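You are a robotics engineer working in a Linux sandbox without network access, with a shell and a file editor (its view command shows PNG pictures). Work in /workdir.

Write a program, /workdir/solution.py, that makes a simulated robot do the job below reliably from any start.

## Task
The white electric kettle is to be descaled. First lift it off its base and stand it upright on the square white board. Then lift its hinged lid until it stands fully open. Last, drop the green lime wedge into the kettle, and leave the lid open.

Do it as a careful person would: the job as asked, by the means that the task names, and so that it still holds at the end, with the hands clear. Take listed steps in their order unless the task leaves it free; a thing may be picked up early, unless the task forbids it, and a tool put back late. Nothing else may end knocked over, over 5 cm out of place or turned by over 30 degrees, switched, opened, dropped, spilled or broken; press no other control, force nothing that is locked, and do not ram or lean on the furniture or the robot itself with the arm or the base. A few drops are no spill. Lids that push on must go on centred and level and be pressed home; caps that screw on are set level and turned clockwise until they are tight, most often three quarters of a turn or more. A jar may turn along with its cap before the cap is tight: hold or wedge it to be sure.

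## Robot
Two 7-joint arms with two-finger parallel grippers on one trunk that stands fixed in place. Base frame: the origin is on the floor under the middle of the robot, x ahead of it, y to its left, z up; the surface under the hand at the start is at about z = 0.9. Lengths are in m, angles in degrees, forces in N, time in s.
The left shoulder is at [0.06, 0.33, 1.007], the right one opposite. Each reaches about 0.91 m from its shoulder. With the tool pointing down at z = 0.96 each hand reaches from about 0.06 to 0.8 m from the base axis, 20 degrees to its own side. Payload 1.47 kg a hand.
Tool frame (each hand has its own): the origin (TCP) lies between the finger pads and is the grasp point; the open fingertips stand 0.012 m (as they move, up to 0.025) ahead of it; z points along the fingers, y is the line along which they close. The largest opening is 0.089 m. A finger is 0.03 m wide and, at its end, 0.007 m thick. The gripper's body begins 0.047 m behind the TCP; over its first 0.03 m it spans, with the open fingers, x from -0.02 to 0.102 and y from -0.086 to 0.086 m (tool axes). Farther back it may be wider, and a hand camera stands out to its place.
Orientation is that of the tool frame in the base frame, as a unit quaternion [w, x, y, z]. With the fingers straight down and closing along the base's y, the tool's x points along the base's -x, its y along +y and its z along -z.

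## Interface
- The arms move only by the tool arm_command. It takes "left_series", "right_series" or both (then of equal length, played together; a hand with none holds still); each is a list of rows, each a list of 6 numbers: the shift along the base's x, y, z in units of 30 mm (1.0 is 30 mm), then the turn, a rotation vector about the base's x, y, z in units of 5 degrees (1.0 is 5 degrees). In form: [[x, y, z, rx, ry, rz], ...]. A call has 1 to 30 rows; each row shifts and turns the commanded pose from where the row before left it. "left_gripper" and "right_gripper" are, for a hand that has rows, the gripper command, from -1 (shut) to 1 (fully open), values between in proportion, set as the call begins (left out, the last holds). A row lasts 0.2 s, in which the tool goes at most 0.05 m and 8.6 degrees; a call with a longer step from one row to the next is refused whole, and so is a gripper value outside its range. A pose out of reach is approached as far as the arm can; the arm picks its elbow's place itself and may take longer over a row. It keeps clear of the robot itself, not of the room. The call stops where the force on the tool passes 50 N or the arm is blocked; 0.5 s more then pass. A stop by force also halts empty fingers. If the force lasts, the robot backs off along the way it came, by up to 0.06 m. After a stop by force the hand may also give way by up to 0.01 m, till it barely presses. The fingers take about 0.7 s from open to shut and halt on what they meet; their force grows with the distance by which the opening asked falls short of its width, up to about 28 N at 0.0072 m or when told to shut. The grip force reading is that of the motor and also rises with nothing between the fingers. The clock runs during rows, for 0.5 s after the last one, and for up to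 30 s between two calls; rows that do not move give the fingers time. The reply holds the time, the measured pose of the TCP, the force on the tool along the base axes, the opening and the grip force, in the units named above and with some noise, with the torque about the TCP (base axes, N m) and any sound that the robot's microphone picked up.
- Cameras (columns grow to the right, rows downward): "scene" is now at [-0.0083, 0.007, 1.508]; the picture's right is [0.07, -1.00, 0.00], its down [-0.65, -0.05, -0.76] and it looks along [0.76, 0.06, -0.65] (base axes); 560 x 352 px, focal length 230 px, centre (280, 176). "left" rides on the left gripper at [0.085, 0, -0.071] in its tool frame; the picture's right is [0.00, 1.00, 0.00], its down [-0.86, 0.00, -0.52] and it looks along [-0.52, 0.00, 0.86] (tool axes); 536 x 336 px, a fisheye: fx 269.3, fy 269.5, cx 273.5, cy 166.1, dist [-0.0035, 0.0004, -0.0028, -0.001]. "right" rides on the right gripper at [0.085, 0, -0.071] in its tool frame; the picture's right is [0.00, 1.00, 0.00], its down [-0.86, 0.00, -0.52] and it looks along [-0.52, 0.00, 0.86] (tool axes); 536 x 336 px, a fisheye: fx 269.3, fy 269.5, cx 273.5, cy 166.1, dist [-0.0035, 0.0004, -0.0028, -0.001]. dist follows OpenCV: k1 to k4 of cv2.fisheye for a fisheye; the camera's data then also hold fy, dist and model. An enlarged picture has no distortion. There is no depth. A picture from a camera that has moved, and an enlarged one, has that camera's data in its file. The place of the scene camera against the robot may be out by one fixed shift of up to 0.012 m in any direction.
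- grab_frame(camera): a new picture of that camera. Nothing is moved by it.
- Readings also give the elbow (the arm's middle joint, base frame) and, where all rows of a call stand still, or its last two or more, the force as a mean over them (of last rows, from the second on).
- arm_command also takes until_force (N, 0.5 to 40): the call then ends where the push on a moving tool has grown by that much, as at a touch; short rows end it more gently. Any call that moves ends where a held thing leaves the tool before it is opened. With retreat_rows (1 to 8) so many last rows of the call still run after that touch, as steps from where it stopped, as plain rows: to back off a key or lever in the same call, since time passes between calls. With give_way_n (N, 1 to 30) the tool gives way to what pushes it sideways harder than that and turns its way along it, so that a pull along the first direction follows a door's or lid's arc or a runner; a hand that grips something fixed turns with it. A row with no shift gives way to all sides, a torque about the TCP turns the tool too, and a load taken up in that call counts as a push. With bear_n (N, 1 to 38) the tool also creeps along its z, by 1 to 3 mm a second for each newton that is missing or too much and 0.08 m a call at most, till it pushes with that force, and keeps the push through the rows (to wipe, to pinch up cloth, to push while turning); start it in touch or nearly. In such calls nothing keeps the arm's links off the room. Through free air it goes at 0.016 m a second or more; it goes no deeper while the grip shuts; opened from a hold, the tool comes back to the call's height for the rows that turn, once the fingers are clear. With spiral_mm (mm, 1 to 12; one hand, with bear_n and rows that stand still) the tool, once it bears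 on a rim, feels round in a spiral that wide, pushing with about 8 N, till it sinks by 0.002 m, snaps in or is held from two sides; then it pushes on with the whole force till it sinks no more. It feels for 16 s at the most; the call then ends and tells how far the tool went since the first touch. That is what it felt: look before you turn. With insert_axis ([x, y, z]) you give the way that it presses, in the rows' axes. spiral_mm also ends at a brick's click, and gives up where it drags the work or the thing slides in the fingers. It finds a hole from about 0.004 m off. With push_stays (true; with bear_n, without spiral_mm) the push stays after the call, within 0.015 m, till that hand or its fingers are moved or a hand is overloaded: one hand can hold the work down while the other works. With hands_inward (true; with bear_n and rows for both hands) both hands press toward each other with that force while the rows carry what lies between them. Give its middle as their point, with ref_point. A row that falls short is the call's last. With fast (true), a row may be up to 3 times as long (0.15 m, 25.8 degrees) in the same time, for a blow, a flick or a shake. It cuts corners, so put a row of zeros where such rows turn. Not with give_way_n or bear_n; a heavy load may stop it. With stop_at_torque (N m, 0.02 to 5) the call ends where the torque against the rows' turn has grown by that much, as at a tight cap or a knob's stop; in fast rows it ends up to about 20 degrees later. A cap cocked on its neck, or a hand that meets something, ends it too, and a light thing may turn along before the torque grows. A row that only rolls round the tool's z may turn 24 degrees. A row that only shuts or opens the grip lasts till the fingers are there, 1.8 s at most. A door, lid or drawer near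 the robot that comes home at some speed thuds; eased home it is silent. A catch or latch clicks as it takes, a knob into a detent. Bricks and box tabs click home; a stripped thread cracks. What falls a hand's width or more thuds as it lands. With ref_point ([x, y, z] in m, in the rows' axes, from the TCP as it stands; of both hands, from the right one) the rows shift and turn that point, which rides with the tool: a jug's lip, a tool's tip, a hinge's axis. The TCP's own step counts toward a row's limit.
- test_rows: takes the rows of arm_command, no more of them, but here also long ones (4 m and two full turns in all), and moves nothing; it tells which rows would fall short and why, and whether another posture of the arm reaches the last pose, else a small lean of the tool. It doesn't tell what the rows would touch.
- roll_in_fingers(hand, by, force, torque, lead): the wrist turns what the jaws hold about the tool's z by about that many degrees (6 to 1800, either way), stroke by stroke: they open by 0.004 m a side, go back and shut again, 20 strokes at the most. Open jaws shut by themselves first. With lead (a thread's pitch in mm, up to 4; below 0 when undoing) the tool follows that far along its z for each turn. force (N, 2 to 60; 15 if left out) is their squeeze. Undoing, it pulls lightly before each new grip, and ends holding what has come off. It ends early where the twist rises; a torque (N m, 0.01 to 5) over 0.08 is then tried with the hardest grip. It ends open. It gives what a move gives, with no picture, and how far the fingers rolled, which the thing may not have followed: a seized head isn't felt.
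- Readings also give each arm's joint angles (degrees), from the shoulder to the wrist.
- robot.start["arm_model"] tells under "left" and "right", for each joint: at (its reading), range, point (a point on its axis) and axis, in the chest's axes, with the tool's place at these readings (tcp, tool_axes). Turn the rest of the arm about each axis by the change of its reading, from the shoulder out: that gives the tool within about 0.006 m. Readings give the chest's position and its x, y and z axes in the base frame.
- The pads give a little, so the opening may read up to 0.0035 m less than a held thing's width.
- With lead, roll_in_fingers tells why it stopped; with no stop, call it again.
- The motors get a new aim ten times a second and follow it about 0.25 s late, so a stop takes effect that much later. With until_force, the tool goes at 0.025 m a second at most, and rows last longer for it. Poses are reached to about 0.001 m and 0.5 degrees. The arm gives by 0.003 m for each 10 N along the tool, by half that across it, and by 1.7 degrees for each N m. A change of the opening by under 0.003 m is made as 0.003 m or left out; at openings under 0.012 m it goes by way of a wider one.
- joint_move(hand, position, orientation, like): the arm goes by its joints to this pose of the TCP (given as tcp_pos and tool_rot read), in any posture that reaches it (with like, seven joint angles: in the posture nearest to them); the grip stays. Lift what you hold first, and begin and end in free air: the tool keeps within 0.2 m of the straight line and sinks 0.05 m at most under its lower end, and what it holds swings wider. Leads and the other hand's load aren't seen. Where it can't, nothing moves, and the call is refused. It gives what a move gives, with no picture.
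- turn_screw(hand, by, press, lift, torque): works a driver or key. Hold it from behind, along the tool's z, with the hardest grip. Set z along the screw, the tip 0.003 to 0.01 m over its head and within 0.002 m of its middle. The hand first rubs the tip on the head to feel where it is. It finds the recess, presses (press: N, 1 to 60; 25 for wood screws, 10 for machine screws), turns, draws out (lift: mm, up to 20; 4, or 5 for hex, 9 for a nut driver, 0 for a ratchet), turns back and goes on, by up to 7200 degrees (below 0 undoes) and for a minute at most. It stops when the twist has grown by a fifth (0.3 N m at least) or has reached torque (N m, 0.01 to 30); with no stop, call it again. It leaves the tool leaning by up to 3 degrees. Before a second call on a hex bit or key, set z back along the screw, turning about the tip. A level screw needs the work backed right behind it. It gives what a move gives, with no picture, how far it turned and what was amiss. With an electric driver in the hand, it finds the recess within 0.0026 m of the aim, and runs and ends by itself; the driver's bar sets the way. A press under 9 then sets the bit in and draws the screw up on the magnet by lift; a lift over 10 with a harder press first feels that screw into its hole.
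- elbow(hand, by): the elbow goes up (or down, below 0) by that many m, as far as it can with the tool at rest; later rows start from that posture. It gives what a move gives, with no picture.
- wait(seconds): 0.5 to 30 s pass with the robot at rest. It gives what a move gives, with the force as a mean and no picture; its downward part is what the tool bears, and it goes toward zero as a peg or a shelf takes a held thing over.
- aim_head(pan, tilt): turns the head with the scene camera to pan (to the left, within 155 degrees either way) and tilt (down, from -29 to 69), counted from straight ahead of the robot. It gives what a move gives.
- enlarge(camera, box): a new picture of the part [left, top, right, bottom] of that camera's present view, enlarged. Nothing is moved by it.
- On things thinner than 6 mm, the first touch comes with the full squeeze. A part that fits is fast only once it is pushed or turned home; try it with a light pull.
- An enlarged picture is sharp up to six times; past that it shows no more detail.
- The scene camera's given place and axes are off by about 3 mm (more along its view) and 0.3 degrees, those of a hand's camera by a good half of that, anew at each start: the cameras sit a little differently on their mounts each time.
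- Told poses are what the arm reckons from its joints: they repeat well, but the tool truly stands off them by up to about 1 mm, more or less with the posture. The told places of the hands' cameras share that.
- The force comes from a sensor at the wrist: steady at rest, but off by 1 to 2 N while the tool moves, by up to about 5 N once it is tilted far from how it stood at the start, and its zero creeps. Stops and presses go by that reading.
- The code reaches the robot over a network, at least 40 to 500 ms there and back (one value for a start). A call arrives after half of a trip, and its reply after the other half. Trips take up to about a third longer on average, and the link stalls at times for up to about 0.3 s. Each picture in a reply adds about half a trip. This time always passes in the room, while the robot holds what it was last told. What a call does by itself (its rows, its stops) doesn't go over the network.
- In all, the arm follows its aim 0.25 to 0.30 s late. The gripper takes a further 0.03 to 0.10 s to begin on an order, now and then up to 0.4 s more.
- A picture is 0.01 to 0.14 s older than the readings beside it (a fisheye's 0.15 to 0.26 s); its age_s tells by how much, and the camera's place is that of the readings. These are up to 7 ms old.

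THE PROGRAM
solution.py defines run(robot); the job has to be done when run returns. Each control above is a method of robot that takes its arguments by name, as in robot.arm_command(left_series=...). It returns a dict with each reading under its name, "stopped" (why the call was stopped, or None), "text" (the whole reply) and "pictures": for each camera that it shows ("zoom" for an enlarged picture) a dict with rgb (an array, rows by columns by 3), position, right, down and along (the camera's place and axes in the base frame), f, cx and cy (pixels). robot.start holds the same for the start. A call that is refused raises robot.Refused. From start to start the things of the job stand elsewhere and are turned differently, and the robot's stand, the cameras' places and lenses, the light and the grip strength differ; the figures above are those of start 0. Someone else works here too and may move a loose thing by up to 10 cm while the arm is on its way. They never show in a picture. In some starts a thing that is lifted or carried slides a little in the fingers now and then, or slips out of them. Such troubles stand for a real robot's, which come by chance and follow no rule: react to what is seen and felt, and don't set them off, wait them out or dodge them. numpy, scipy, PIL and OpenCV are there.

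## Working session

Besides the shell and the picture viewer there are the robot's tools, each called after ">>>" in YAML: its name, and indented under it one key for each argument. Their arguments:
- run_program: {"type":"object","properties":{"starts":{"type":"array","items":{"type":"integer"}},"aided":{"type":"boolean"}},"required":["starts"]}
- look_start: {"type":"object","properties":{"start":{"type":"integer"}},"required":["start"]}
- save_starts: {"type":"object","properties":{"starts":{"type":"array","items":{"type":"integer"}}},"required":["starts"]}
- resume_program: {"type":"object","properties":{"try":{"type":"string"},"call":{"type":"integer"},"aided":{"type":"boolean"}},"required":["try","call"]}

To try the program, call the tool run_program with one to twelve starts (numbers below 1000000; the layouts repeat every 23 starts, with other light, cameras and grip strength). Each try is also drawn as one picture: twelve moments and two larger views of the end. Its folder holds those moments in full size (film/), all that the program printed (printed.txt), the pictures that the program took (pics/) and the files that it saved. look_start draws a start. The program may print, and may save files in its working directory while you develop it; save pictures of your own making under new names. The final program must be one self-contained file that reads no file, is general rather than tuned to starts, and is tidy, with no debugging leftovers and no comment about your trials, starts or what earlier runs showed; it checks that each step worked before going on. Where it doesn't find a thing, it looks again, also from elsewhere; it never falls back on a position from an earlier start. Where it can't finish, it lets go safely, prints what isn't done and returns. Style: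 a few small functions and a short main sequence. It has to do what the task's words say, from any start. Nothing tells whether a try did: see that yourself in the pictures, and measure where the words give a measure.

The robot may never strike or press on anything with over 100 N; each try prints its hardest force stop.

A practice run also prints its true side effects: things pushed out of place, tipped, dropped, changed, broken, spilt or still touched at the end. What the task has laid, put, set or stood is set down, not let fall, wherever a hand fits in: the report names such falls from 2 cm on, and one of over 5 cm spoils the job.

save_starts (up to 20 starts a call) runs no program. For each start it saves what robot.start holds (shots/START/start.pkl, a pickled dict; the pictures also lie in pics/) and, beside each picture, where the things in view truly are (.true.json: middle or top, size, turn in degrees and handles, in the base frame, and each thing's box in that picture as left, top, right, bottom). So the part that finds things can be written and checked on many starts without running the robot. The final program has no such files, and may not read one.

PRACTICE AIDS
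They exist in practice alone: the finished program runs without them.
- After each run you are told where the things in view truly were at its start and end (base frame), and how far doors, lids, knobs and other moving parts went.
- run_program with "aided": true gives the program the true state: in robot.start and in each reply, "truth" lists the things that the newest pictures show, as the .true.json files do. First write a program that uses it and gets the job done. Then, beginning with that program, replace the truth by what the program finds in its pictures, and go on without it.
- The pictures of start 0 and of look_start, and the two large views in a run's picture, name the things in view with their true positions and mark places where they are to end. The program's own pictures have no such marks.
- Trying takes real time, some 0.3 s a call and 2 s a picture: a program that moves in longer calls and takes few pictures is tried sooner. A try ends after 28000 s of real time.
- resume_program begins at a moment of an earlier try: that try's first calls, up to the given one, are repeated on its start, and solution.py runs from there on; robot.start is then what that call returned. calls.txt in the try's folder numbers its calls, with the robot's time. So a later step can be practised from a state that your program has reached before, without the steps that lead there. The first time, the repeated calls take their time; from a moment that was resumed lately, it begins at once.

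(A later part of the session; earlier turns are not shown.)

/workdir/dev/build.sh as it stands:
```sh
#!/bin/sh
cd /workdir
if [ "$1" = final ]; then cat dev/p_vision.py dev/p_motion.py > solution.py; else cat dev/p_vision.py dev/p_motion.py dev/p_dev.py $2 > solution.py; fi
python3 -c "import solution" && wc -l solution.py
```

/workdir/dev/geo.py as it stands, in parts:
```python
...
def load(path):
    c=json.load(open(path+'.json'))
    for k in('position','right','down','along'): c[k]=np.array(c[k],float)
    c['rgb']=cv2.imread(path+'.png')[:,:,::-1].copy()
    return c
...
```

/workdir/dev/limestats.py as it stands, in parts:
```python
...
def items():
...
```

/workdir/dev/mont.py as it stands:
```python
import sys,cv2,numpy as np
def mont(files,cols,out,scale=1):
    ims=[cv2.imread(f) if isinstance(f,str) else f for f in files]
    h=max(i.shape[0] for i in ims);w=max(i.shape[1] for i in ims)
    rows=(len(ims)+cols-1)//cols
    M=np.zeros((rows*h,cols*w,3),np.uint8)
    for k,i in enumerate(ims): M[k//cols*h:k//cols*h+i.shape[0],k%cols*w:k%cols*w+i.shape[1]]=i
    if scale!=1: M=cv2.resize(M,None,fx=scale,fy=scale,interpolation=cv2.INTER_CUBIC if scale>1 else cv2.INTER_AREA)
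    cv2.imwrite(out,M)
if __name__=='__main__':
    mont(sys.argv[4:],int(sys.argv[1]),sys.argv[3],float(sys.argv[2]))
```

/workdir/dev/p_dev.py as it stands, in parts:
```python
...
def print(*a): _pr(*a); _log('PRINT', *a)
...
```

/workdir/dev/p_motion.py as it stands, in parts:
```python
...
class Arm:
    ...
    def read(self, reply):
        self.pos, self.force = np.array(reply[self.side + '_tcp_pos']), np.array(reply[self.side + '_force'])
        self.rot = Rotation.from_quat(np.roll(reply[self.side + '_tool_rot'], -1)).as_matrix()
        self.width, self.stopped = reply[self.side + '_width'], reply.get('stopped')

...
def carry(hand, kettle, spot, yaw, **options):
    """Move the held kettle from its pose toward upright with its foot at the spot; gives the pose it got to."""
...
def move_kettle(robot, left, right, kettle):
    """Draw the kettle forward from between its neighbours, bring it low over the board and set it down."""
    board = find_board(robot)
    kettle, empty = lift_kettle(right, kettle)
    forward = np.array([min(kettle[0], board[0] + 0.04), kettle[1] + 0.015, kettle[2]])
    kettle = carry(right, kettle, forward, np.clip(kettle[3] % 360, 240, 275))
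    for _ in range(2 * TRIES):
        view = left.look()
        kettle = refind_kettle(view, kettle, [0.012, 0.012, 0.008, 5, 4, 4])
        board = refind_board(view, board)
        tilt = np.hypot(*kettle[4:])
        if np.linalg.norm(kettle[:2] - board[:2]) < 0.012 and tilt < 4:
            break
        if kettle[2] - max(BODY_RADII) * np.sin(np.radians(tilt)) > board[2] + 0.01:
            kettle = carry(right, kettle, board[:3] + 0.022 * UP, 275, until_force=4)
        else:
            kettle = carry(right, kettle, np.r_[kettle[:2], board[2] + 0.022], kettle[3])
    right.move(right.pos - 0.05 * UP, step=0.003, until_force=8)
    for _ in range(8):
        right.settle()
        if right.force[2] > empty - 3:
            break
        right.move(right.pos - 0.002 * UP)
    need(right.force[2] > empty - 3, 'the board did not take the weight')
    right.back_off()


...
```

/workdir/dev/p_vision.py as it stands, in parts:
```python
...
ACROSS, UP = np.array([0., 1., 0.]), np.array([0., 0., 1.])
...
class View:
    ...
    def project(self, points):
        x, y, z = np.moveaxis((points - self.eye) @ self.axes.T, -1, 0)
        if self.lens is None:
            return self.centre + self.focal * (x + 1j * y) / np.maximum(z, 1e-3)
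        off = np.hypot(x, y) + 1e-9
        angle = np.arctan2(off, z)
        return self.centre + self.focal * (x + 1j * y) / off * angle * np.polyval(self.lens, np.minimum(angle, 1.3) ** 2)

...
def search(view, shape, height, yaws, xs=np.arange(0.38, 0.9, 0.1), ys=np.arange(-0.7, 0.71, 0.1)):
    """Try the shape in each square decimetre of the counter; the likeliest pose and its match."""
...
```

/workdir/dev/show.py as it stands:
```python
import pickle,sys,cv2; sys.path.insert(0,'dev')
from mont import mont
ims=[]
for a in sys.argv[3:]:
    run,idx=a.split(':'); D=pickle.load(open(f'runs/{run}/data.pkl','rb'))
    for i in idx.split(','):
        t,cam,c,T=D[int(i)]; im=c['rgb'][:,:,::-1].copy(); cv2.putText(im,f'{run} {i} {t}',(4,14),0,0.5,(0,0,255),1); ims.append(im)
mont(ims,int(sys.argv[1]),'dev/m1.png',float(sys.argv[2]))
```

```bash
cd /workdir && for s in 0 1 2 3 4 5; do echo "=== $s"; grep -E "FAULT|TRUE|PRINT|wedge_near|find_lime|grip<pick|move<pick.*stopped|drop_lime (True|False)|carry.*stopped" runs/017_start$s/log.txt | cut -c1-170; done
```

```text
=== 0
   TRUE electric kettle [0.804, -0.318, 1.017] -> [0.468, -0.305, 1.056] -118.0 2
FAULT kettle slips
   TRUE electric kettle [0.468, -0.305, 1.056] -> [0.452, -0.193, 1.023] -105.0 12
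   TRUE pineapple board [0.43, -0.03, 0.906] -> [0.43, -0.027, 0.906] -89.0 0
r 64.9 move<carry<carry [ 0.4357 -0.2322  1.0777] F [-0.1 -0.2 -4.6] w 0.0244 28.0 q [ -2 -54  23 162 -19  20  35] stopped in row 3 (right hand): the force on the tool ch
   TRUE electric kettle [0.452, -0.193, 1.023] -> [0.454, -0.158, 1.021] -104.0 8
   TRUE pineapple board [0.43, -0.027, 0.906] -> [0.429, -0.003, 0.906] -85.0 0
   TRUE electric kettle [0.454, -0.158, 1.021] -> [0.436, -0.165, 1.025] -100.0 3
   TRUE electric kettle [0.436, -0.165, 1.025] -> [0.431, -0.033, 1.031] -84.0 2
   TRUE electric kettle [0.431, -0.033, 1.031] -> [0.432, -0.03, 1.011] -84.0 0
   TRUE lid 84.3
   find_lime [0.4968 0.4988 0.9   ]  
   wedge_near (array([0.4914, 0.4915, 0.9   ]), -142.06117302464204)  
   wedge_near (array([0.4918, 0.4923, 0.9   ]), -143.04471279343585)  
l 169.4 move<pick_lime<drop_lime [0.4912 0.492  0.9186] F [0.3 0.  0.5] w 0.074 0.3 q [-35   2  15 124   0  55 107] stopped in row 11 (left hand): the force on the tool c
l 172.3 grip<pick_lime<drop_lime [0.4915 0.4921 0.9241] F [-1.2 -0.4  4.2] w 0.048 27.6 q [-35   1  15 123   0  56 107]  
FAULT lime drops
PRINT Setback: injected
   TRUE lime wedge [0.496, 0.486, 0.911] -> [0.388, 0.306, 0.906] -87.0 118
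   find_lime [0.404  0.3125 0.9   ]  
   wedge_near (array([0.398 , 0.3057, 0.9   ]), 91.53255775469083)  
   wedge_near (array([0.4013, 0.3062, 0.9   ]), 94.74983883499893)  
l 226.3 move<pick_lime<drop_lime [0.3981 0.3068 0.9185] F [0.4 0.5 0.9] w 0.074 0.5 q [  1 -22   3 147   1  55   4] stopped in row 11 (left hand): the force on the tool c
l 229.2 grip<pick_lime<drop_lime [0.3982 0.3059 0.9241] F [ 0.4 -1.9  3.8] w 0.048 26.8 q [  1 -23   3 147   2  56   4]  
   TRUE lime wedge [0.388, 0.306, 0.906] -> [0.421, 0.068, 1.173] -171.0 166
   TRUE lime wedge [0.421, 0.068, 1.173] -> [0.425, -0.013, 0.927] -155.0 0
   find_lime None  
   drop_lime True  
PRINT Done.
=== 1
   TRUE electric kettle [0.804, -0.318, 1.017] -> [0.46, -0.305, 1.056] -117.0 2
FAULT kettle slips
   TRUE electric kettle [0.46, -0.305, 1.056] -> [0.458, -0.241, 1.032] -118.0 11
   TRUE electric kettle [0.458, -0.241, 1.032] -> [0.451, -0.061, 1.02] -98.0 7
   TRUE electric kettle [0.451, -0.061, 1.02] -> [0.424, -0.066, 1.026] -91.0 6
   TRUE electric kettle [0.424, -0.066, 1.026] -> [0.414, -0.073, 1.031] -89.0 3
   TRUE electric kettle [0.414, -0.073, 1.031] -> [0.426, -0.054, 1.034] -83.0 2
   TRUE electric kettle [0.426, -0.054, 1.034] -> [0.427, -0.052, 1.011] -83.0 0
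   TRUE electric kettle [0.427, -0.052, 1.011] -> [0.425, -0.052, 1.011] -82.0 0
   TRUE lid 85.0
   find_lime [0.4937 0.3976 0.9   ]  
   wedge_near (array([0.493 , 0.3983, 0.9   ]), 176.19699236005337)  
   wedge_near (array([0.4956, 0.4028, 0.9   ]), 176.70774003609793)  
l 163.5 move<pick_lime<drop_lime [0.496  0.3982 0.9175] F [-0.6  0.1  1.2] w 0.074 0.1 q [-25  -2  16 128   1  54  77] stopped in row 12 (left hand): the force on the too
l 166.2 grip<pick_lime<drop_lime [0.4963 0.3981 0.9229] F [ 0.3 -0.4  2.9] w 0.048 25.9 q [-25  -2  16 127   1  55  77]  
FAULT lime drops
PRINT Setback: injected
   TRUE lime wedge [0.493, 0.392, 0.911] -> [0.429, 0.243, 0.906] 12.0 118
   find_lime [0.4264 0.2504 0.9   ]  
   wedge_near (array([0.4261, 0.2533, 0.9   ]), -167.229718603807)  
   wedge_near (array([0.4294, 0.258 , 0.9   ]), -167.16624228019276)  
l 215.7 move<pick_lime<drop_lime [0.431  0.2539 0.9178] F [ 0.2 -0.4  1.2] w 0.074 0.6 q [-33 -19  42 140  16  56 102] stopped in row 12 (left hand): the force on the too
l 218.7 grip<pick_lime<drop_lime [0.4313 0.2538 0.923 ] F [0.5 0.  3.6] w 0.048 25.8 q [-32 -20  42 139  16  56 102]  
   TRUE lime wedge [0.429, 0.243, 0.906] -> [0.405, 0.037, 1.175] -173.0 166
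   TRUE lime wedge [0.405, 0.037, 1.175] -> [0.422, -0.027, 0.927] 175.0 0
   find_lime None  
   drop_lime True  
PRINT Done.
=== 2
FAULT kettle slips
   TRUE electric kettle [0.804, -0.318, 1.017] -> [0.553, -0.345, 1.023] -156.0 22
   TRUE electric kettle [0.553, -0.345, 1.023] -> [0.487, -0.349, 1.022] -160.0 20
PRINT Setback: the kettle is not where it was seen
   TRUE electric kettle [0.487, -0.349, 1.022] -> [0.488, -0.351, 0.999] -134.0 0
   TRUE electric kettle [0.488, -0.351, 0.999] -> [0.455, -0.339, 1.039] -118.0 1
   TRUE electric kettle [0.455, -0.339, 1.039] -> [0.432, -0.058, 1.032] -84.0 1
   TRUE electric kettle [0.432, -0.058, 1.032] -> [0.433, -0.055, 1.011] -85.0 0
   TRUE lid 84.1
   find_lime [0.497  0.5034 0.9   ]  
   wedge_near (array([0.5007, 0.5037, 0.9   ]), 159.35294157574327)  
   wedge_near (array([0.4978, 0.506 , 0.9   ]), 152.86656419927922)  
l 206.6 move<pick_lime<drop_lime [0.4974 0.5048 0.9177] F [-0.4 -0.7  0.7] w 0.0739 0.1 q [-22   3   0 121   0  55  48] stopped in row 12 (left hand): the force on the to
l 209.3 grip<pick_lime<drop_lime [0.4972 0.5048 0.9235] F [ 1.5 -0.5  2.9] w 0.048 23.7 q [-22   3   0 121   0  56  48]  
FAULT lime put
PRINT Setback: injected
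   TRUE lime wedge [0.497, 0.494, 0.911] -> [0.421, 0.088, 0.911] 5.0 0
   find_lime [0.4161 0.0887 0.9   ]  
   wedge_near (array([0.4237, 0.0827, 0.9   ]), -173.2061937121452)  
   wedge_near (array([0.4233, 0.0796, 0.9   ]), -176.1104766549843)  
l 258.7 move<pick_lime<drop_lime [0.4225 0.0825 0.9234] F [-0.7 -1.7 -0.5] w 0.0739 0.1 q [ 87 -27 -63 149  38  25 -94] stopped in row 9 (left hand): the force on the too
l 261.4 grip<pick_lime<drop_lime [0.4229 0.0825 0.9284] F [-1.  -2.   1.4] w 0.0472 24.9 q [ 86 -27 -62 149  37  26 -94]  
   TRUE electric kettle [0.432, -0.055, 1.011] -> [0.434, -0.058, 1.011] -85.0 0
   TRUE pineapple board [0.43, -0.03, 0.906] -> [0.432, -0.032, 0.906] -91.0 0
   TRUE lime wedge [0.421, 0.088, 0.911] -> [0.412, 0.049, 1.174] 6.0 3
   TRUE lime wedge [0.412, 0.049, 1.174] -> [0.439, -0.054, 0.923] -3.0 134
   find_lime None  
   drop_lime True  
PRINT Done.
=== 3
   TRUE electric kettle [0.854, -0.318, 1.017] -> [0.51, -0.306, 1.055] -119.0 5
FAULT kettle slips
   TRUE electric kettle [0.51, -0.306, 1.055] -> [0.49, -0.114, 1.018] -91.0 5
   TRUE electric kettle [0.49, -0.114, 1.018] -> [0.489, -0.064, 1.016] -86.0 4
   TRUE electric kettle [0.489, -0.064, 1.016] -> [0.492, -0.06, 1.011] -85.0 0
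   TRUE lid 84.2
   find_lime [0.5437 0.479  0.9   ]  
   wedge_near (array([0.5353, 0.4742, 0.9   ]), 169.36146730307075)  
   wedge_near (array([0.5327, 0.4772, 0.9   ]), 170.86496811679731)  
l 160.4 move<pick_lime<drop_lime [0.5319 0.4749 0.9176] F [0.2 0.1 0.5] w 0.0739 0.1 q [-20   8   3 116   0  56  62] stopped in row 12 (left hand): the force on the tool 
l 163.3 grip<pick_lime<drop_lime [0.5325 0.4746 0.9235] F [0.5 0.4 2.9] w 0.0481 24.9 q [-20   7   3 116  -1  57  63]  
FAULT lime put
PRINT Setback: injected
   TRUE lime wedge [0.535, 0.481, 0.911] -> [0.527, 0.12, 0.911] -113.0 0
   find_lime [0.5297 0.1193 0.9   ]  
   wedge_near (array([0.5213, 0.1236, 0.9   ]), 65.68535017096244)  
   wedge_near (array([0.5186, 0.1212, 0.9   ]), 68.19877120981542)  
l 215.2 move<pick_lime<drop_lime [0.5198 0.1239 0.9233] F [ 2.6 -1.2  0.6] w 0.0737 0.2 q [  38   23  -37  106   54   85 -134] stopped in row 10 (left hand): the force on
l 218.3 grip<pick_lime<drop_lime [0.5199 0.1242 0.9285] F [ 1.5 -0.9  3.1] w 0.0209 25.8 q [  38   22  -38  106   54   85 -133]  
   TRUE lime wedge [0.527, 0.12, 0.911] -> [0.479, 0.032, 1.174] -80.0 3
   TRUE lime wedge [0.479, 0.032, 1.174] -> [0.495, -0.037, 0.927] -47.0 0
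   find_lime None  
   drop_lime True  
PRINT Done.
=== 4
   TRUE electric kettle [0.804, -0.318, 1.017] -> [0.464, -0.303, 1.047] -118.0 5
FAULT kettle slips
   TRUE electric kettle [0.464, -0.303, 1.047] -> [0.457, -0.287, 1.028] -123.0 12
r 60.7 move<carry<carry [ 0.4191 -0.3337  1.0896] F [ 0.   0.8 -2.7] w 0.0368 6.6 q [-11 -65  16 170 -17  18  38] stopped in row 2 (right hand): the force on the tool cha
   TRUE electric kettle [0.457, -0.287, 1.028] -> [0.469, -0.279, 1.025] -136.0 16
PRINT Setback: the kettle is not where it was seen
   TRUE electric kettle [0.469, -0.279, 1.025] -> [0.481, -0.286, 0.999] -120.0 0
   TRUE electric kettle [0.481, -0.286, 0.999] -> [0.463, -0.269, 1.04] -118.0 1
   TRUE electric kettle [0.463, -0.269, 1.04] -> [0.433, -0.056, 1.032] -85.0 0
   TRUE electric kettle [0.433, -0.056, 1.032] -> [0.433, -0.055, 1.011] -86.0 0
   TRUE lid 84.0
   find_lime [0.488  0.3483 0.9   ]  
   wedge_near (array([0.484 , 0.3397, 0.9   ]), -146.91135041745204)  
   wedge_near (array([0.483 , 0.3428, 0.9   ]), -144.33629576341463)  
l 212.2 move<pick_lime<drop_lime [0.4849 0.3399 0.9175] F [-0.2  0.4  1. ] w 0.0739 0.2 q [-36  -6  34 131   4  54 118] stopped in row 12 (left hand): the force on the to
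l 215.1 grip<pick_lime<drop_lime [0.4854 0.3398 0.9234] F [1.1 0.3 3.4] w 0.048 24.4 q [-36  -7  34 131   4  55 118]  
FAULT lime put
PRINT Setback: injected
   TRUE lime wedge [0.487, 0.333, 0.911] -> [0.533, 0.087, 0.915] 18.0 23
   find_lime [0.5452 0.09   0.9   ]  
   wedge_near (array([0.5369, 0.0745, 0.9   ]), -158.98687461511713)  
   wedge_near (array([0.5355, 0.0769, 0.9   ]), -162.10234310640774)  
l 268.1 move<pick_lime<drop_lime [0.5363 0.0767 0.9229] F [ 0.1 -1.1  1.8] w 0.0736 0.1 q [  19   49   -6   58   30  111 -144] stopped in row 10 (left hand): the force on
l 271.0 grip<pick_lime<drop_lime [0.5369 0.076  0.9288] F [ 2.1 -2.2  3.8] w 0.0243 24.7 q [  19   48   -6   57   30  112 -144]  
   TRUE lime wedge [0.533, 0.087, 0.915] -> [0.419, 0.052, 1.179] 83.0 28
   TRUE lime wedge [0.419, 0.052, 1.179] -> [0.423, -0.013, 0.927] 105.0 0
   find_lime None  
   drop_lime True  
PRINT Done.
=== 5
   TRUE electric kettle [0.804, -0.318, 1.017] -> [0.465, -0.307, 1.053] -119.0 4
   TRUE electric kettle [0.465, -0.307, 1.053] -> [0.434, -0.06, 1.029] -84.0 1
   TRUE electric kettle [0.434, -0.06, 1.029] -> [0.434, -0.06, 1.011] -84.0 0
   TRUE lid 85.0
   find_lime [0.4029 0.3873 0.9   ]  
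   wedge_near (array([0.4042, 0.3759, 0.9   ]), -157.30005210209694)  
   wedge_near (array([0.402 , 0.3792, 0.9   ]), -154.8060888285589)  
l 157.8 move<pick_lime<drop_lime [0.404  0.3758 0.9184] F [0.1 0.4 0.9] w 0.0741 0.5 q [-39 -24  30 146  14  56  94] stopped in row 12 (left hand): the force on the tool 
l 160.5 grip<pick_lime<drop_lime [0.4038 0.3753 0.9241] F [0.5 0.  4.1] w 0.0481 25.8 q [-39 -24  30 145  14  57  94]  
FAULT lime put
PRINT Setback: injected
   TRUE lime wedge [0.403, 0.369, 0.911] -> [0.773, 0.34, 0.911] 125.0 0
   find_lime [0.7872 0.353  0.9   ]  
   wedge_near (array([0.7833, 0.3443, 0.9   ]), 124.3140515621669)  
   wedge_near (array([0.7831, 0.3447, 0.9   ]), 127.49090886982482)  
l 215.5 move<pick_lime<drop_lime [0.7834 0.3455 0.9243] F [ 0.4 -0.1  1.1] w 0.0736 0.1 q [ 14  36 -15  87 -24  32  56] stopped in row 10 (left hand): the force on the to
l 218.3 grip<pick_lime<drop_lime [0.7834 0.3456 0.9292] F [0.2 0.4 2.9] w 0.0481 25.8 q [ 14  36 -15  87 -24  33  56]  
   TRUE lime wedge [0.773, 0.34, 0.911] -> [0.419, 0.056, 1.174] 7.0 14
   TRUE lime wedge [0.419, 0.056, 1.174] -> [0.428, -0.03, 0.925] -43.0 105
   find_lime None  
   drop_lime True  
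PRINT Done.
```

```bash
cd /workdir && python3 - <<'E'
import pickle
for r in ('016_start24','017_start4','017_start2','016_start12'):
    D=pickle.load(open(f'runs/{r}/data.pkl','rb')); last=None
    for i,(t,cam,c,T) in enumerate(D):
        v=[T[n]['centre'] for n in ('blender lid','blender dial','blender jar') if n in T]
        if v!=last: print(r,i,t,v); last=v
E
```

```text
016_start24 0 find_kettle [[0.753, -0.496, 1.267], [0.671, -0.457, 0.974], [0.749, -0.52, 1.139]]
016_start24 6 move_kettle [[0.752, -0.496, 1.267], [0.67, -0.458, 0.974], [0.749, -0.52, 1.139]]
017_start4 0 find_kettle [[0.753, -0.496, 1.267], [0.671, -0.457, 0.974], [0.749, -0.52, 1.139]]
017_start4 6 move_kettle [[0.753, -0.497, 1.267], [0.671, -0.457, 0.974], [0.749, -0.52, 1.139]]
017_start2 0 find_kettle [[0.753, -0.496, 1.267], [0.671, -0.457, 0.974], [0.749, -0.52, 1.139]]
016_start12 0 find_kettle [[0.753, -0.496, 1.267], [0.671, -0.457, 0.974], [0.749, -0.52, 1.139]]
```

```bash
cd /workdir && python3 - <<'E'
import pickle,glob,os
for r in sorted(glob.glob('runs/01[12467]_start*')):
    if not os.path.exists(r+'/data.pkl'): continue
    D=pickle.load(open(r+'/data.pkl','rb')); last=None; out=[]
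    for i,(t,cam,c,T) in enumerate(D):
        v=[T[n]['centre'] for n in ('blender lid','blender dial','urn lid') if n in T]
        if len(v)==3 and v!=last: out.append((i,t,v)); last=v
    print(r,len(out),out[1:] )
D=pickle.load(open('runs/016_start24/data.pkl','rb'))
for n,t in D[5][3].items(): print(n,{k:v for k,v in t.items() if k in('centre','size','yaw','handles')})
E
python3 dev/show.py 2 1.2 016_start24:4,5,6 017_start4:5; ls runs/016_start24/film
```

```text
runs/011_start10 1 []
runs/011_start11 1 []
runs/011_start12 1 []
runs/011_start13 2 [(6, 'move_kettle', [[0.753, -0.497, 1.267], [0.671, -0.457, 0.974], [0.715, -0.095, 1.285]])]
runs/011_start14 1 []
runs/011_start16 1 []
runs/011_start21 1 []
runs/011_start22 1 []
runs/011_start5 2 [(6, 'move_kettle', [[0.752, -0.497, 1.267], [0.671, -0.457, 0.974], [0.715, -0.095, 1.285]])]
runs/011_start8 1 []
runs/012_start15 1 []
runs/012_start17 1 []
runs/012_start18 1 []
runs/012_start24 1 []
runs/012_start25 1 []
runs/012_start27 1 []
runs/012_start29 1 []
runs/012_start31 1 []
runs/012_start33 1 []
runs/012_start35 1 []
runs/012_start36 1 []
runs/012_start38 1 []
runs/014_start0 2 [(6, 'move_kettle', [[0.753, -0.497, 1.267], [0.671, -0.458, 0.974], [0.715, -0.095, 1.285]])]
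runs/014_start1 1 []
runs/014_start2 1 []
runs/014_start3 2 [(6, 'move_kettle', [[0.803, -0.497, 1.267], [0.721, -0.457, 0.974], [0.765, -0.095, 1.285]])]
runs/014_start4 1 []
runs/014_start5 1 []
runs/016_start12 1 []
runs/016_start13 1 []
runs/016_start20 1 []
runs/016_start24 2 [(6, 'move_kettle', [[0.752, -0.496, 1.267], [0.67, -0.458, 0.974], [0.715, -0.095, 1.285]])]
runs/016_start27 1 []
runs/016_start7 1 []
runs/017_start0 1 []
runs/017_start1 1 []
runs/017_start2 1 []
runs/017_start3 1 []
runs/017_start4 2 [(6, 'move_kettle', [[0.753, -0.497, 1.267], [0.671, -0.457, 0.974], [0.715, -0.095, 1.285]])]
runs/017_start5 1 []
electric kettle {'centre': [0.804, -0.318, 1.017], 'size': [0.197, 0.134, 0.198], 'yaw': -117.0}
pineapple board {'centre': [0.43, -0.03, 0.906], 'size': [0.19, 0.19, 0.012], 'yaw': -90.0}
kettle lid {'centre': [0.815, -0.299, 1.116], 'handles': [[0.829, -0.274, 1.129]]}
lime wedge {'centre': [0.493, 0.392, 0.911], 'size': [0.052, 0.025, 0.022], 'yaw': 176.0}
urn spigot {'centre': [0.585, 0.006, 1.08], 'handles': [[0.585, 0.006, 1.093]]}
urn lid {'centre': [0.715, -0.095, 1.285], 'size': [0.196, 0.196, 0.044], 'yaw': -128.0}
blender lid {'centre': [0.753, -0.496, 1.267], 'size': [0.122, 0.122, 0.036], 'yaw': -98.0}
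blender dial {'centre': [0.671, -0.457, 0.974], 'handles': [[0.665, -0.456, 0.976]]}
blender jar {'centre': [0.749, -0.52, 1.139], 'size': [0.164, 0.11, 0.245], 'yaw': -98.0}
blender rotor {'centre': [0.753, -0.496, 1.052]}
blender base {'centre': [0.74, -0.494, 0.973], 'size': [0.156, 0.16, 0.146], 'yaw': -98.0}
kettle switch {'centre': [0.767, -0.386, 0.937], 'handles': [[0.765, -0.391, 0.941]]}
kettle base cord {'centre': [0.749, -0.265, 0.925]}
coffee urn cord {'centre': [0.746, -0.197, 0.933]}
coffee urn {'centre': [0.683, -0.07, 1.095], 'size': [0.25, 0.272, 0.335], 'yaw': -128.0}
urn switch {'centre': [0.616, -0.104, 0.972], 'handles': [[0.611, -0.104, 0.98]]}
kettle base {'centre': [0.814, -0.291, 0.914], 'size': [0.164, 0.164, 0.023], 'yaw': -116.0}
kettle base plug {'centre': [0.928, -0.154, 1.04], 'size': [0.026, 0.026, 0.03], 'yaw': -90.0}
blender base cord {'centre': [0.853, -0.628, 0.98]}
00_0s.png
01_27s.png
02_45s.png
03_64s.png
04_84s.png
05_101s.png
06_139s.png
07_168s.png
08_207s.png
09_230s.png
10_271s.png
11_293s.png
```

View /workdir/dev/m1.png

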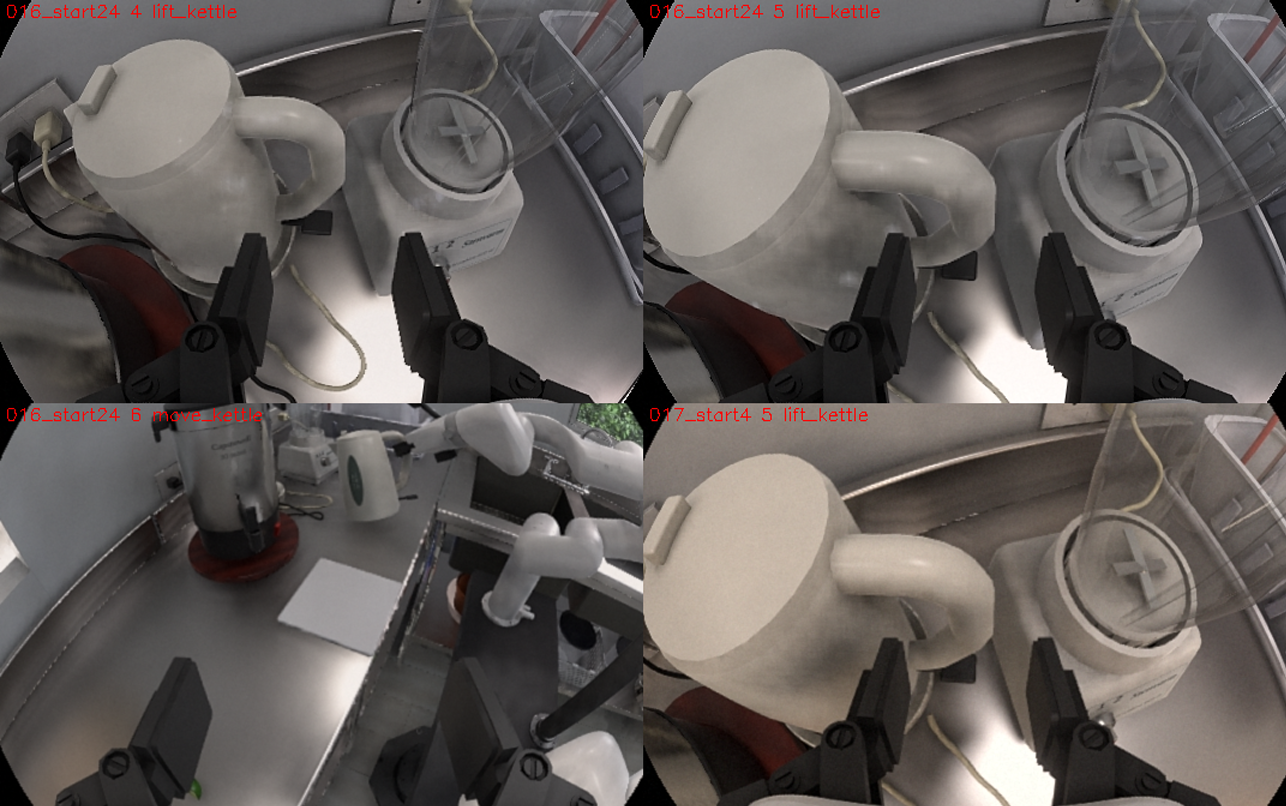

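```bash
cd /workdir && for r in 011_start5 011_start13 017_start4 016_start24 017_start5 016_start13 016_start7 017_start3; do echo "== $r"; awk '/pic 5 /{f=1} /pic 6 /{print; getline; print; exit} f' runs/$r/log.txt | cut -c1-130 | grep -v "pic "; done
```

```text
== 011_start5
   fit [  0.8145  -0.2952   0.9197 242.6525   1.5582  -0.5843] 0.38 step [-2.2  1.1 -0.4  0.7  0.1 -0.6] err [-1.  -2.9  1.   0.1 
r 37.8 move<lift_kettle<move_kettle [ 0.7652 -0.3923  1.0604] F [-1.2  0.4  1.1] w 0.0484 0.0 q [-42  25  48  97 -81  35  77]  
r 39.9 grip<lift_kettle<move_kettle [ 0.7648 -0.3921  1.06  ] F [-0.8  2.6  0.7] w 0.0229 27.2 q [-42  25  48  97 -81  36  77]  
r 42.7 move<lift_kettle<move_kettle [ 0.7654 -0.3932  1.1002] F [ -0.5   0.2 -10.5] w 0.0231 26.9 q [-42  23  50  94 -75  38  69] 
r 43.6 move<lift_kettle<move_kettle [ 0.7652 -0.3927  1.1002] F [ -0.5   0.3 -10.5] w 0.0231 26.7 q [-42  23  50  94 -75  38  70] 
r 48.8 move<carry<move_kettle [ 0.423  -0.3772  1.1012] F [ -0.2   0.3 -10.3] w 0.026 27.1 q [-15 -60  14 162 -20  27  34]  
   TRUE electric kettle [0.804, -0.318, 1.017] -> [0.465, -0.313, 1.046] -123.0 8
   fit [  0.4661  -0.287    0.9512 237.4675  -4.2815  -5.5662] 0.44 step [-7.6 -5.7 -8.9 -4.5 -4.3 -5.6] err [-0.2  5.5  5.4  1.1 
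== 011_start13
   fit [  0.8144  -0.2938   0.9174 242.6491   1.5065  -0.5476] 0.4 step [-2.2  1.   0.2  0.6  0.1 -0.4] err [-1.1 -1.6 -1.3  0.1 -
r 37.6 move<lift_kettle<move_kettle [ 0.7651 -0.391   1.058 ] F [-1.4  0.3  1. ] w 0.0476 0.3 q [-41  25  47  97 -80  35  77]  
r 39.6 grip<lift_kettle<move_kettle [ 0.7651 -0.3913  1.0577] F [-2.1  1.5  0.1] w 0.0228 27.6 q [-41  25  47  97 -80  35  76]  
r 42.5 move<lift_kettle<move_kettle [ 0.7656 -0.391   1.0979] F [ -0.1   0.3 -11.1] w 0.0252 27.9 q [-41  23  48  94 -74  38  69] 
r 43.7 move<lift_kettle<move_kettle [ 0.7656 -0.391   1.098 ] F [  0.    0.1 -11.3] w 0.0248 28.0 q [-43  23  49  94 -73  36  71] 
r 49.7 move<carry<move_kettle [ 0.4293 -0.3749  1.0993] F [-0.4  0.4 -6.9] w 0.0228 27.3 q [-14 -58  12 162 -20  24  36]  
   TRUE electric kettle [0.804, -0.318, 1.017] -> [0.498, -0.354, 1.023] -168.0 22
   fit [  0.4873  -0.2852   0.9724 240.4338   4.6825  -3.8936] 0.22 step [ 6.2 -5.4 15.1 -1.6  4.7 -3.9] err [-3.8 43.6 48.2 48.8 
== 017_start4
   fit [  0.8142  -0.2922   0.9152 242.9213   1.6209  -1.0114] 0.39 step [-1.6  0.5  0.3  0.4  0.  -0.4] err [-1.3  0.1 -3.5  0.4 
r 39.4 move<lift_kettle<move_kettle [ 0.7657 -0.3903  1.0545] F [-2.5  0.2  1.1] w 0.048 0.1 q [-42  26  48  97 -81  34  77]  
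r 41.5 grip<lift_kettle<move_kettle [ 0.7659 -0.3902  1.0544] F [-0.5  0.8  0.7] w 0.024 25.0 q [-42  26  48  97 -81  34  76]  
r 43.6 move<lift_kettle<move_kettle [ 0.7658 -0.3912  1.0916] F [ -0.3  -0.3 -11.9] w 0.0285 23.1 q [-42  24  49  94 -76  39  69] 
r 46.0 move<lift_kettle<move_kettle [ 0.7659 -0.3896  1.0937] F [  0.    0.4 -11.8] w 0.0275 24.5 q [-46  24  52  95 -75  34  73] 
r 51.2 move<carry<carry [ 0.4261 -0.3747  1.0939] F [ -0.2   0.1 -11.9] w 0.0275 24.8 q [-14 -59  11 164 -18  23  35]  
   TRUE electric kettle [0.804, -0.318, 1.017] -> [0.464, -0.303, 1.047] -118.0 5
   fit [   0.467    -0.272     0.9503 -117.5804   -0.7899   -4.9464] 0.53 step [-9.   5.5 -5.1 -0.1 -0.9 -4.9] err [-1.   5.   2.1
== 016_start24
   fit [  0.8129  -0.2947   0.921  243.0467   1.5836  -0.9226] 0.44 step [-1.2 -0.3  0.1  0.1 -0.1 -0.2] err [-2.6 -2.4  2.2  0.5 
r 44.6 move<lift_kettle<move_kettle [ 0.7664 -0.3924  1.0608] F [-0.4 -0.2 -1. ] w 0.0476 0.1 q [-43  26  49  96 -79  35  75]  
r 47.0 grip<lift_kettle<move_kettle [ 0.7659 -0.3924  1.0606] F [-0.5  0.7 -1.1] w 0.0228 27.8 q [-42  25  48  96 -80  35  75]  
r 50.1 move<lift_kettle<move_kettle [ 0.7664 -0.393   1.1007] F [  0.8  -0.2 -12.6] w 0.0228 28.2 q [-44  24  52  94 -75  38  68] 
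r 51.2 move<lift_kettle<move_kettle [ 0.7664 -0.3931  1.1007] F [  0.6  -0.2 -12.5] w 0.0228 28.0 q [-44  24  52  94 -75  38  68] 
r 56.7 move<carry<move_kettle [ 0.4222 -0.3774  1.1003] F [  0.8   0.  -12.8] w 0.0228 27.8 q [-15 -60  14 162 -18  27  31]  
   TRUE electric kettle [0.804, -0.318, 1.017] -> [0.483, -0.34, 1.031] -155.0 20
   fit [   0.4716   -0.2803    0.9743 -118.2593    6.7484   -1.513 ] 0.24 step [ 3.9 -1.3 14.8 -1.3  7.3 -1. ] err [-2.7 34.3 41.9
== 017_start5
   fit [  0.8147  -0.2951   0.9198 242.6932   1.6428  -0.5411] 0.4 step [-2.1  1.5 -0.4  0.8  0.2 -0.5] err [-0.8 -2.8  1.1  0.1  
r 39.4 move<lift_kettle<move_kettle [ 0.7659 -0.3926  1.061 ] F [-1.6  0.6  0.4] w 0.0481 0.0 q [-43  26  49  97 -82  36  77]  
r 41.4 grip<lift_kettle<move_kettle [ 0.7655 -0.3925  1.061 ] F [-1.1  1.6  0.5] w 0.0229 26.5 q [-43  26  49  97 -82  36  76]  
r 44.2 move<lift_kettle<move_kettle [ 0.766  -0.393   1.1008] F [ -0.7   0.6 -10.6] w 0.0229 26.7 q [-43  24  51  93 -75  39  69] 
r 45.1 move<lift_kettle<move_kettle [ 0.7659 -0.3932  1.101 ] F [ -0.6   0.4 -10.5] w 0.0229 27.1 q [-43  24  51  93 -75  39  69] 
r 51.1 move<carry<carry [ 0.4236 -0.3773  1.1009] F [ -0.4   0.3 -10.6] w 0.0229 26.7 q [-16 -59  14 162 -19  27  34]  
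   TRUE electric kettle [0.804, -0.318, 1.017] -> [0.465, -0.307, 1.053] -119.0 4
   fit [   0.4714   -0.276     0.9592 -118.5167    0.9309   -3.768 ] 0.49 step [-2.5  4.6 -0.7 -0.2  1.  -3.4] err [-0.9  3.3  4.4
== 016_start13
   fit [  0.8143  -0.2938   0.9173 242.7404   1.471   -0.6165] 0.41 step [-2.3  1.4 -0.1  0.9  0.1 -0.6] err [-1.2 -1.5 -1.4  0.2 
r 37.1 move<lift_kettle<move_kettle [ 0.765  -0.3908  1.0585] F [-1.6 -0.2  0.9] w 0.0476 0.0 q [-41  25  47  97 -80  35  77]  
r 39.1 grip<lift_kettle<move_kettle [ 0.7645 -0.3901  1.0583] F [-2.3  1.6  0.2] w 0.0228 28.3 q [-40  25  46  97 -81  35  77]  
r 41.9 move<lift_kettle<move_kettle [ 0.7648 -0.3906  1.0977] F [ -0.1   0.2 -11.2] w 0.0228 28.1 q [-41  23  48  94 -74  38  70] 
r 42.7 move<lift_kettle<move_kettle [ 0.7649 -0.3911  1.0983] F [ -0.1   0.2 -11.3] w 0.0228 27.8 q [-41  23  48  94 -74  38  69] 
r 48.0 move<carry<move_kettle [ 0.4289 -0.3753  1.098 ] F [  0.1  -0.1 -11.5] w 0.0232 27.7 q [-16 -58  14 162 -21  26  36]  
   TRUE electric kettle [0.804, -0.318, 1.017] -> [0.469, -0.304, 1.055] -118.0 2
   fit [   0.4802   -0.279     0.9587 -117.6052    0.6026   -1.4992] 0.51 step [-0.5 -0.6  0.9  0.6  0.2 -1.3] err [ 0.9 -0.9  2.1
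== 016_start7
   fit [  0.8139  -0.294    0.9147 242.8609   1.6676  -0.8955] 0.4 step [-2.1  0.9  0.2  0.5  0.2 -0.5] err [-1.6 -1.7 -4.1  0.3  
r 40.9 move<lift_kettle<move_kettle [ 0.766  -0.3922  1.0551] F [-1.4  0.1  0.7] w 0.0477 0.1 q [-41  25  47  97 -81  34  76]  
r 43.0 grip<lift_kettle<move_kettle [ 0.7661 -0.3913  1.0552] F [-1.3  1.9  0.6] w 0.0233 20.8 q [-41  25  47  97 -81  34  76]  
r 45.9 move<lift_kettle<move_kettle [ 0.7671 -0.3916  1.095 ] F [  0.5   0.4 -11.3] w 0.0278 21.1 q [-41  23  48  94 -74  38  69] 
r 47.5 move<lift_kettle<move_kettle [ 0.7671 -0.3924  1.0946] F [  0.3   0.2 -11.3] w 0.0292 21.0 q [-45  24  50  95 -74  33  73] 
r 52.8 move<carry<move_kettle [ 0.4243 -0.3766  1.0953] F [  0.2   0.1 -10.8] w 0.0307 21.2 q [-14 -60  11 164 -17  23  34]  
   TRUE electric kettle [0.804, -0.318, 1.017] -> [0.46, -0.307, 1.046] -117.0 5
   fit [   0.4616   -0.2833    0.9458 -116.4632   -4.3813   -3.1271] 0.49 step [-11.9  -4.4  -9.6   1.1  -4.5  -3.3] err [-1.4  4.
== 017_start3
   fit [  0.8656  -0.2942   0.9195 242.9564   1.6483  -0.5215] 0.37 step [-2.5  1.1 -0.6  0.9  0.1 -0.5] err [ 0.1 -2.   0.7  0.4 
r 40.6 move<lift_kettle<move_kettle [ 0.8152 -0.391   1.0616] F [-0.5 -2.1  0.1] w 0.0481 0.0 q [-21  30  25  84 -70  32  70] stop
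r 42.7 grip<lift_kettle<move_kettle [ 0.8148 -0.3915  1.0618] F [-0.7 -1.3  0.6] w 0.0229 25.7 q [-21  30  25  84 -70  32  69]  
r 45.6 move<lift_kettle<move_kettle [ 0.8158 -0.391   1.1019] F [ -0.2  -2.1 -11.2] w 0.0229 25.2 q [-21  29  27  80 -64  37  62] 
r 46.4 move<lift_kettle<move_kettle [ 0.8158 -0.3912  1.1016] F [ -0.1  -2.1 -11.1] w 0.0229 25.9 q [-21  29  27  80 -64  37  62] 
r 52.7 move<carry<carry [ 0.4697 -0.3776  1.102 ] F [  0.3  -2.1 -10.7] w 0.0229 26.3 q [-13 -46  10 155 -36  24  48]  
   TRUE electric kettle [0.854, -0.318, 1.017] -> [0.51, -0.306, 1.055] -119.0 5
   fit [   0.5175   -0.2779    0.9616 -118.0873    0.9279   -4.1097] 0.46 step [-4.8  3.7  0.8 -0.2  0.8 -4.2] err [ 0.8 -0.4  4.6
```

```bash
cd /workdir && cat dev/topview.py | head -40; python3 - <<'E'
import pickle,sys,cv2,numpy as np
sys.path.insert(0,'.')
import importlib.util
src=open('dev/p_vision.py').read(); G={}; exec(src,G)
D=pickle.load(open('runs/017_start4/data.pkl','rb'))
ims=[]
for i in (3,4,5):
    t,cam,c,T=D[i]; v=G['View']({'pictures':{cam:c}},cam); im=cv2.resize(c['rgb'][:,:,::-1],None,fx=2,fy=2,interpolation=cv2.INTER_CUBIC)
    b=np.array([0.753,-0.496,0.9,-98,0,0])
    for pts,col in ((G['rectangle'](-0.078,0.078,0.075,0.005),(0,0,255)),(G['rectangle'](-0.055,0.055,0.055,0.12),(0,255,0))):
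        P=G['segments']([pts],0.004)[:,0]; q=v.project(G['place'](b,P))
        for z in q: cv2.circle(im,(int(2*z.real),int(2*z.imag)),1,col,-1)
    ims.append(im[:560,400:])
cv2.imwrite('dev/m1.png',np.hstack(ims))
E
```

```text
import pickle,sys,numpy as np,cv2
exec(open('dev/p_vision.py').read()+open('dev/p_motion.py').read())
ims=[]
for a in sys.argv[1:]:
    run,i,z=a.split(':'); D=pickle.load(open(f'runs/{run}/data.pkl','rb')); v=View({'pictures':{'z':D[int(i)][2]}},'z')
    X,Y=np.meshgrid(np.arange(0.95,0.3,-0.001),np.arange(0.1,-0.6,-0.001),indexing='ij')
    p=v.project(np.stack([X,Y,np.full(X.shape,float(z))],-1))
    im=cv2.remap(v.rgb[:,:,::-1],np.float32(p.real),np.float32(p.imag),cv2.INTER_LINEAR)
    im=np.uint8(255*(im/255.)**0.7)
    for x in np.arange(0.4,0.95,0.1): r=int(round((0.95-x)*1000)); cv2.line(im,(0,r),(700,r),(0,255,255),1); cv2.putText(im,'%.1f'%x,(2,r-2),0,0.45,(0,255,255),1)
    for y in np.arange(-0.5,0.1,0.1): c=int(round((0.1-y)*1000)); cv2.line(im,(c,0),(c,650),(0,255,255),1); cv2.putText(im,'%.1f'%y,(c+2,12),0,0.45,(0,255,255),1)
    ims.append(im)
cv2.imwrite('dev/m1.png',np.hstack(ims))
```

View /workdir/dev/m1.png

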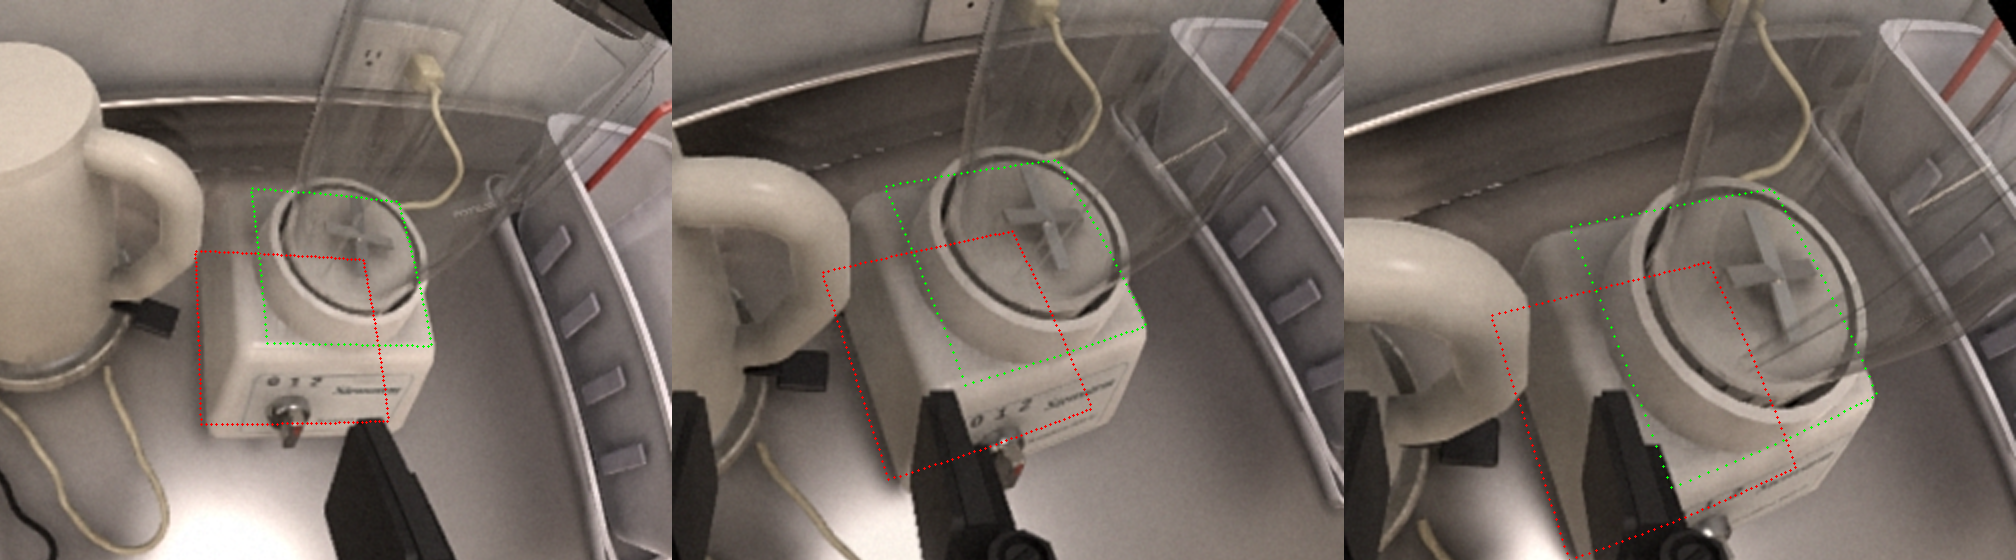

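```bash
cd /workdir && python3 - <<'E'
s=open('dev/p_motion.py').read()
a='''    forward = np.array([min(kettle[0], board[0] + 0.04), kettle[1] + 0.015, kettle[2]])
    kettle = carry(right, kettle, forward, np.clip(kettle[3] % 360, 240, 275))
'''
b='''    kettle = carry(right, kettle, kettle[:3] + 0.015 * ACROSS, kettle[3])
    kettle = carry(right, kettle, np.r_[min(kettle[0], board[0] + 0.04), kettle[1:3]], np.clip(kettle[3] % 360, 240, 275))
'''
assert a in s
s=s.replace(a,b).replace('"""Draw the kettle forward from between its neighbours, bring it low over the board and set it down."""','"""Give the handle\'s side room, draw the kettle out from between its neighbours and set it down on the board."""')
open('dev/p_motion.py','w').write(s)
E
sh dev/build.sh dev
cat > dev/summ.py <<'E'
import pickle,glob,os,sys,re
for r in sorted(glob.glob(f'runs/{sys.argv[1]}_start*'),key=lambda r:int(r.split('start')[1])):
    D=pickle.load(open(r+'/data.pkl','rb')); last=None; out=[]
    for i,(t,cam,c,T) in enumerate(D):
        v=[T[n]['centre'] for n in ('blender lid','blender dial','urn lid') if n in T]
        if len(v)==3 and v!=last: out.append((i,t,v)); last=v
    L=open(r+'/log.txt').read().split('\n')
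    k=[l.split('->')[1] for l in L if 'TRUE electric' in l]
    li=[l.split('->')[1] for l in L if 'TRUE lime' in l]
    w=[re.search(r' w (\S+)',l)[1] for l in L if 'bring_lime' in l and ' w ' in l]
    print(r,'neighbours moved:',out[1:],'\n   kettle',k[:-1],'\n   lime',li,w,[l for l in L if 'PRINT' in l])
E
```

```text
670 solution.py
```

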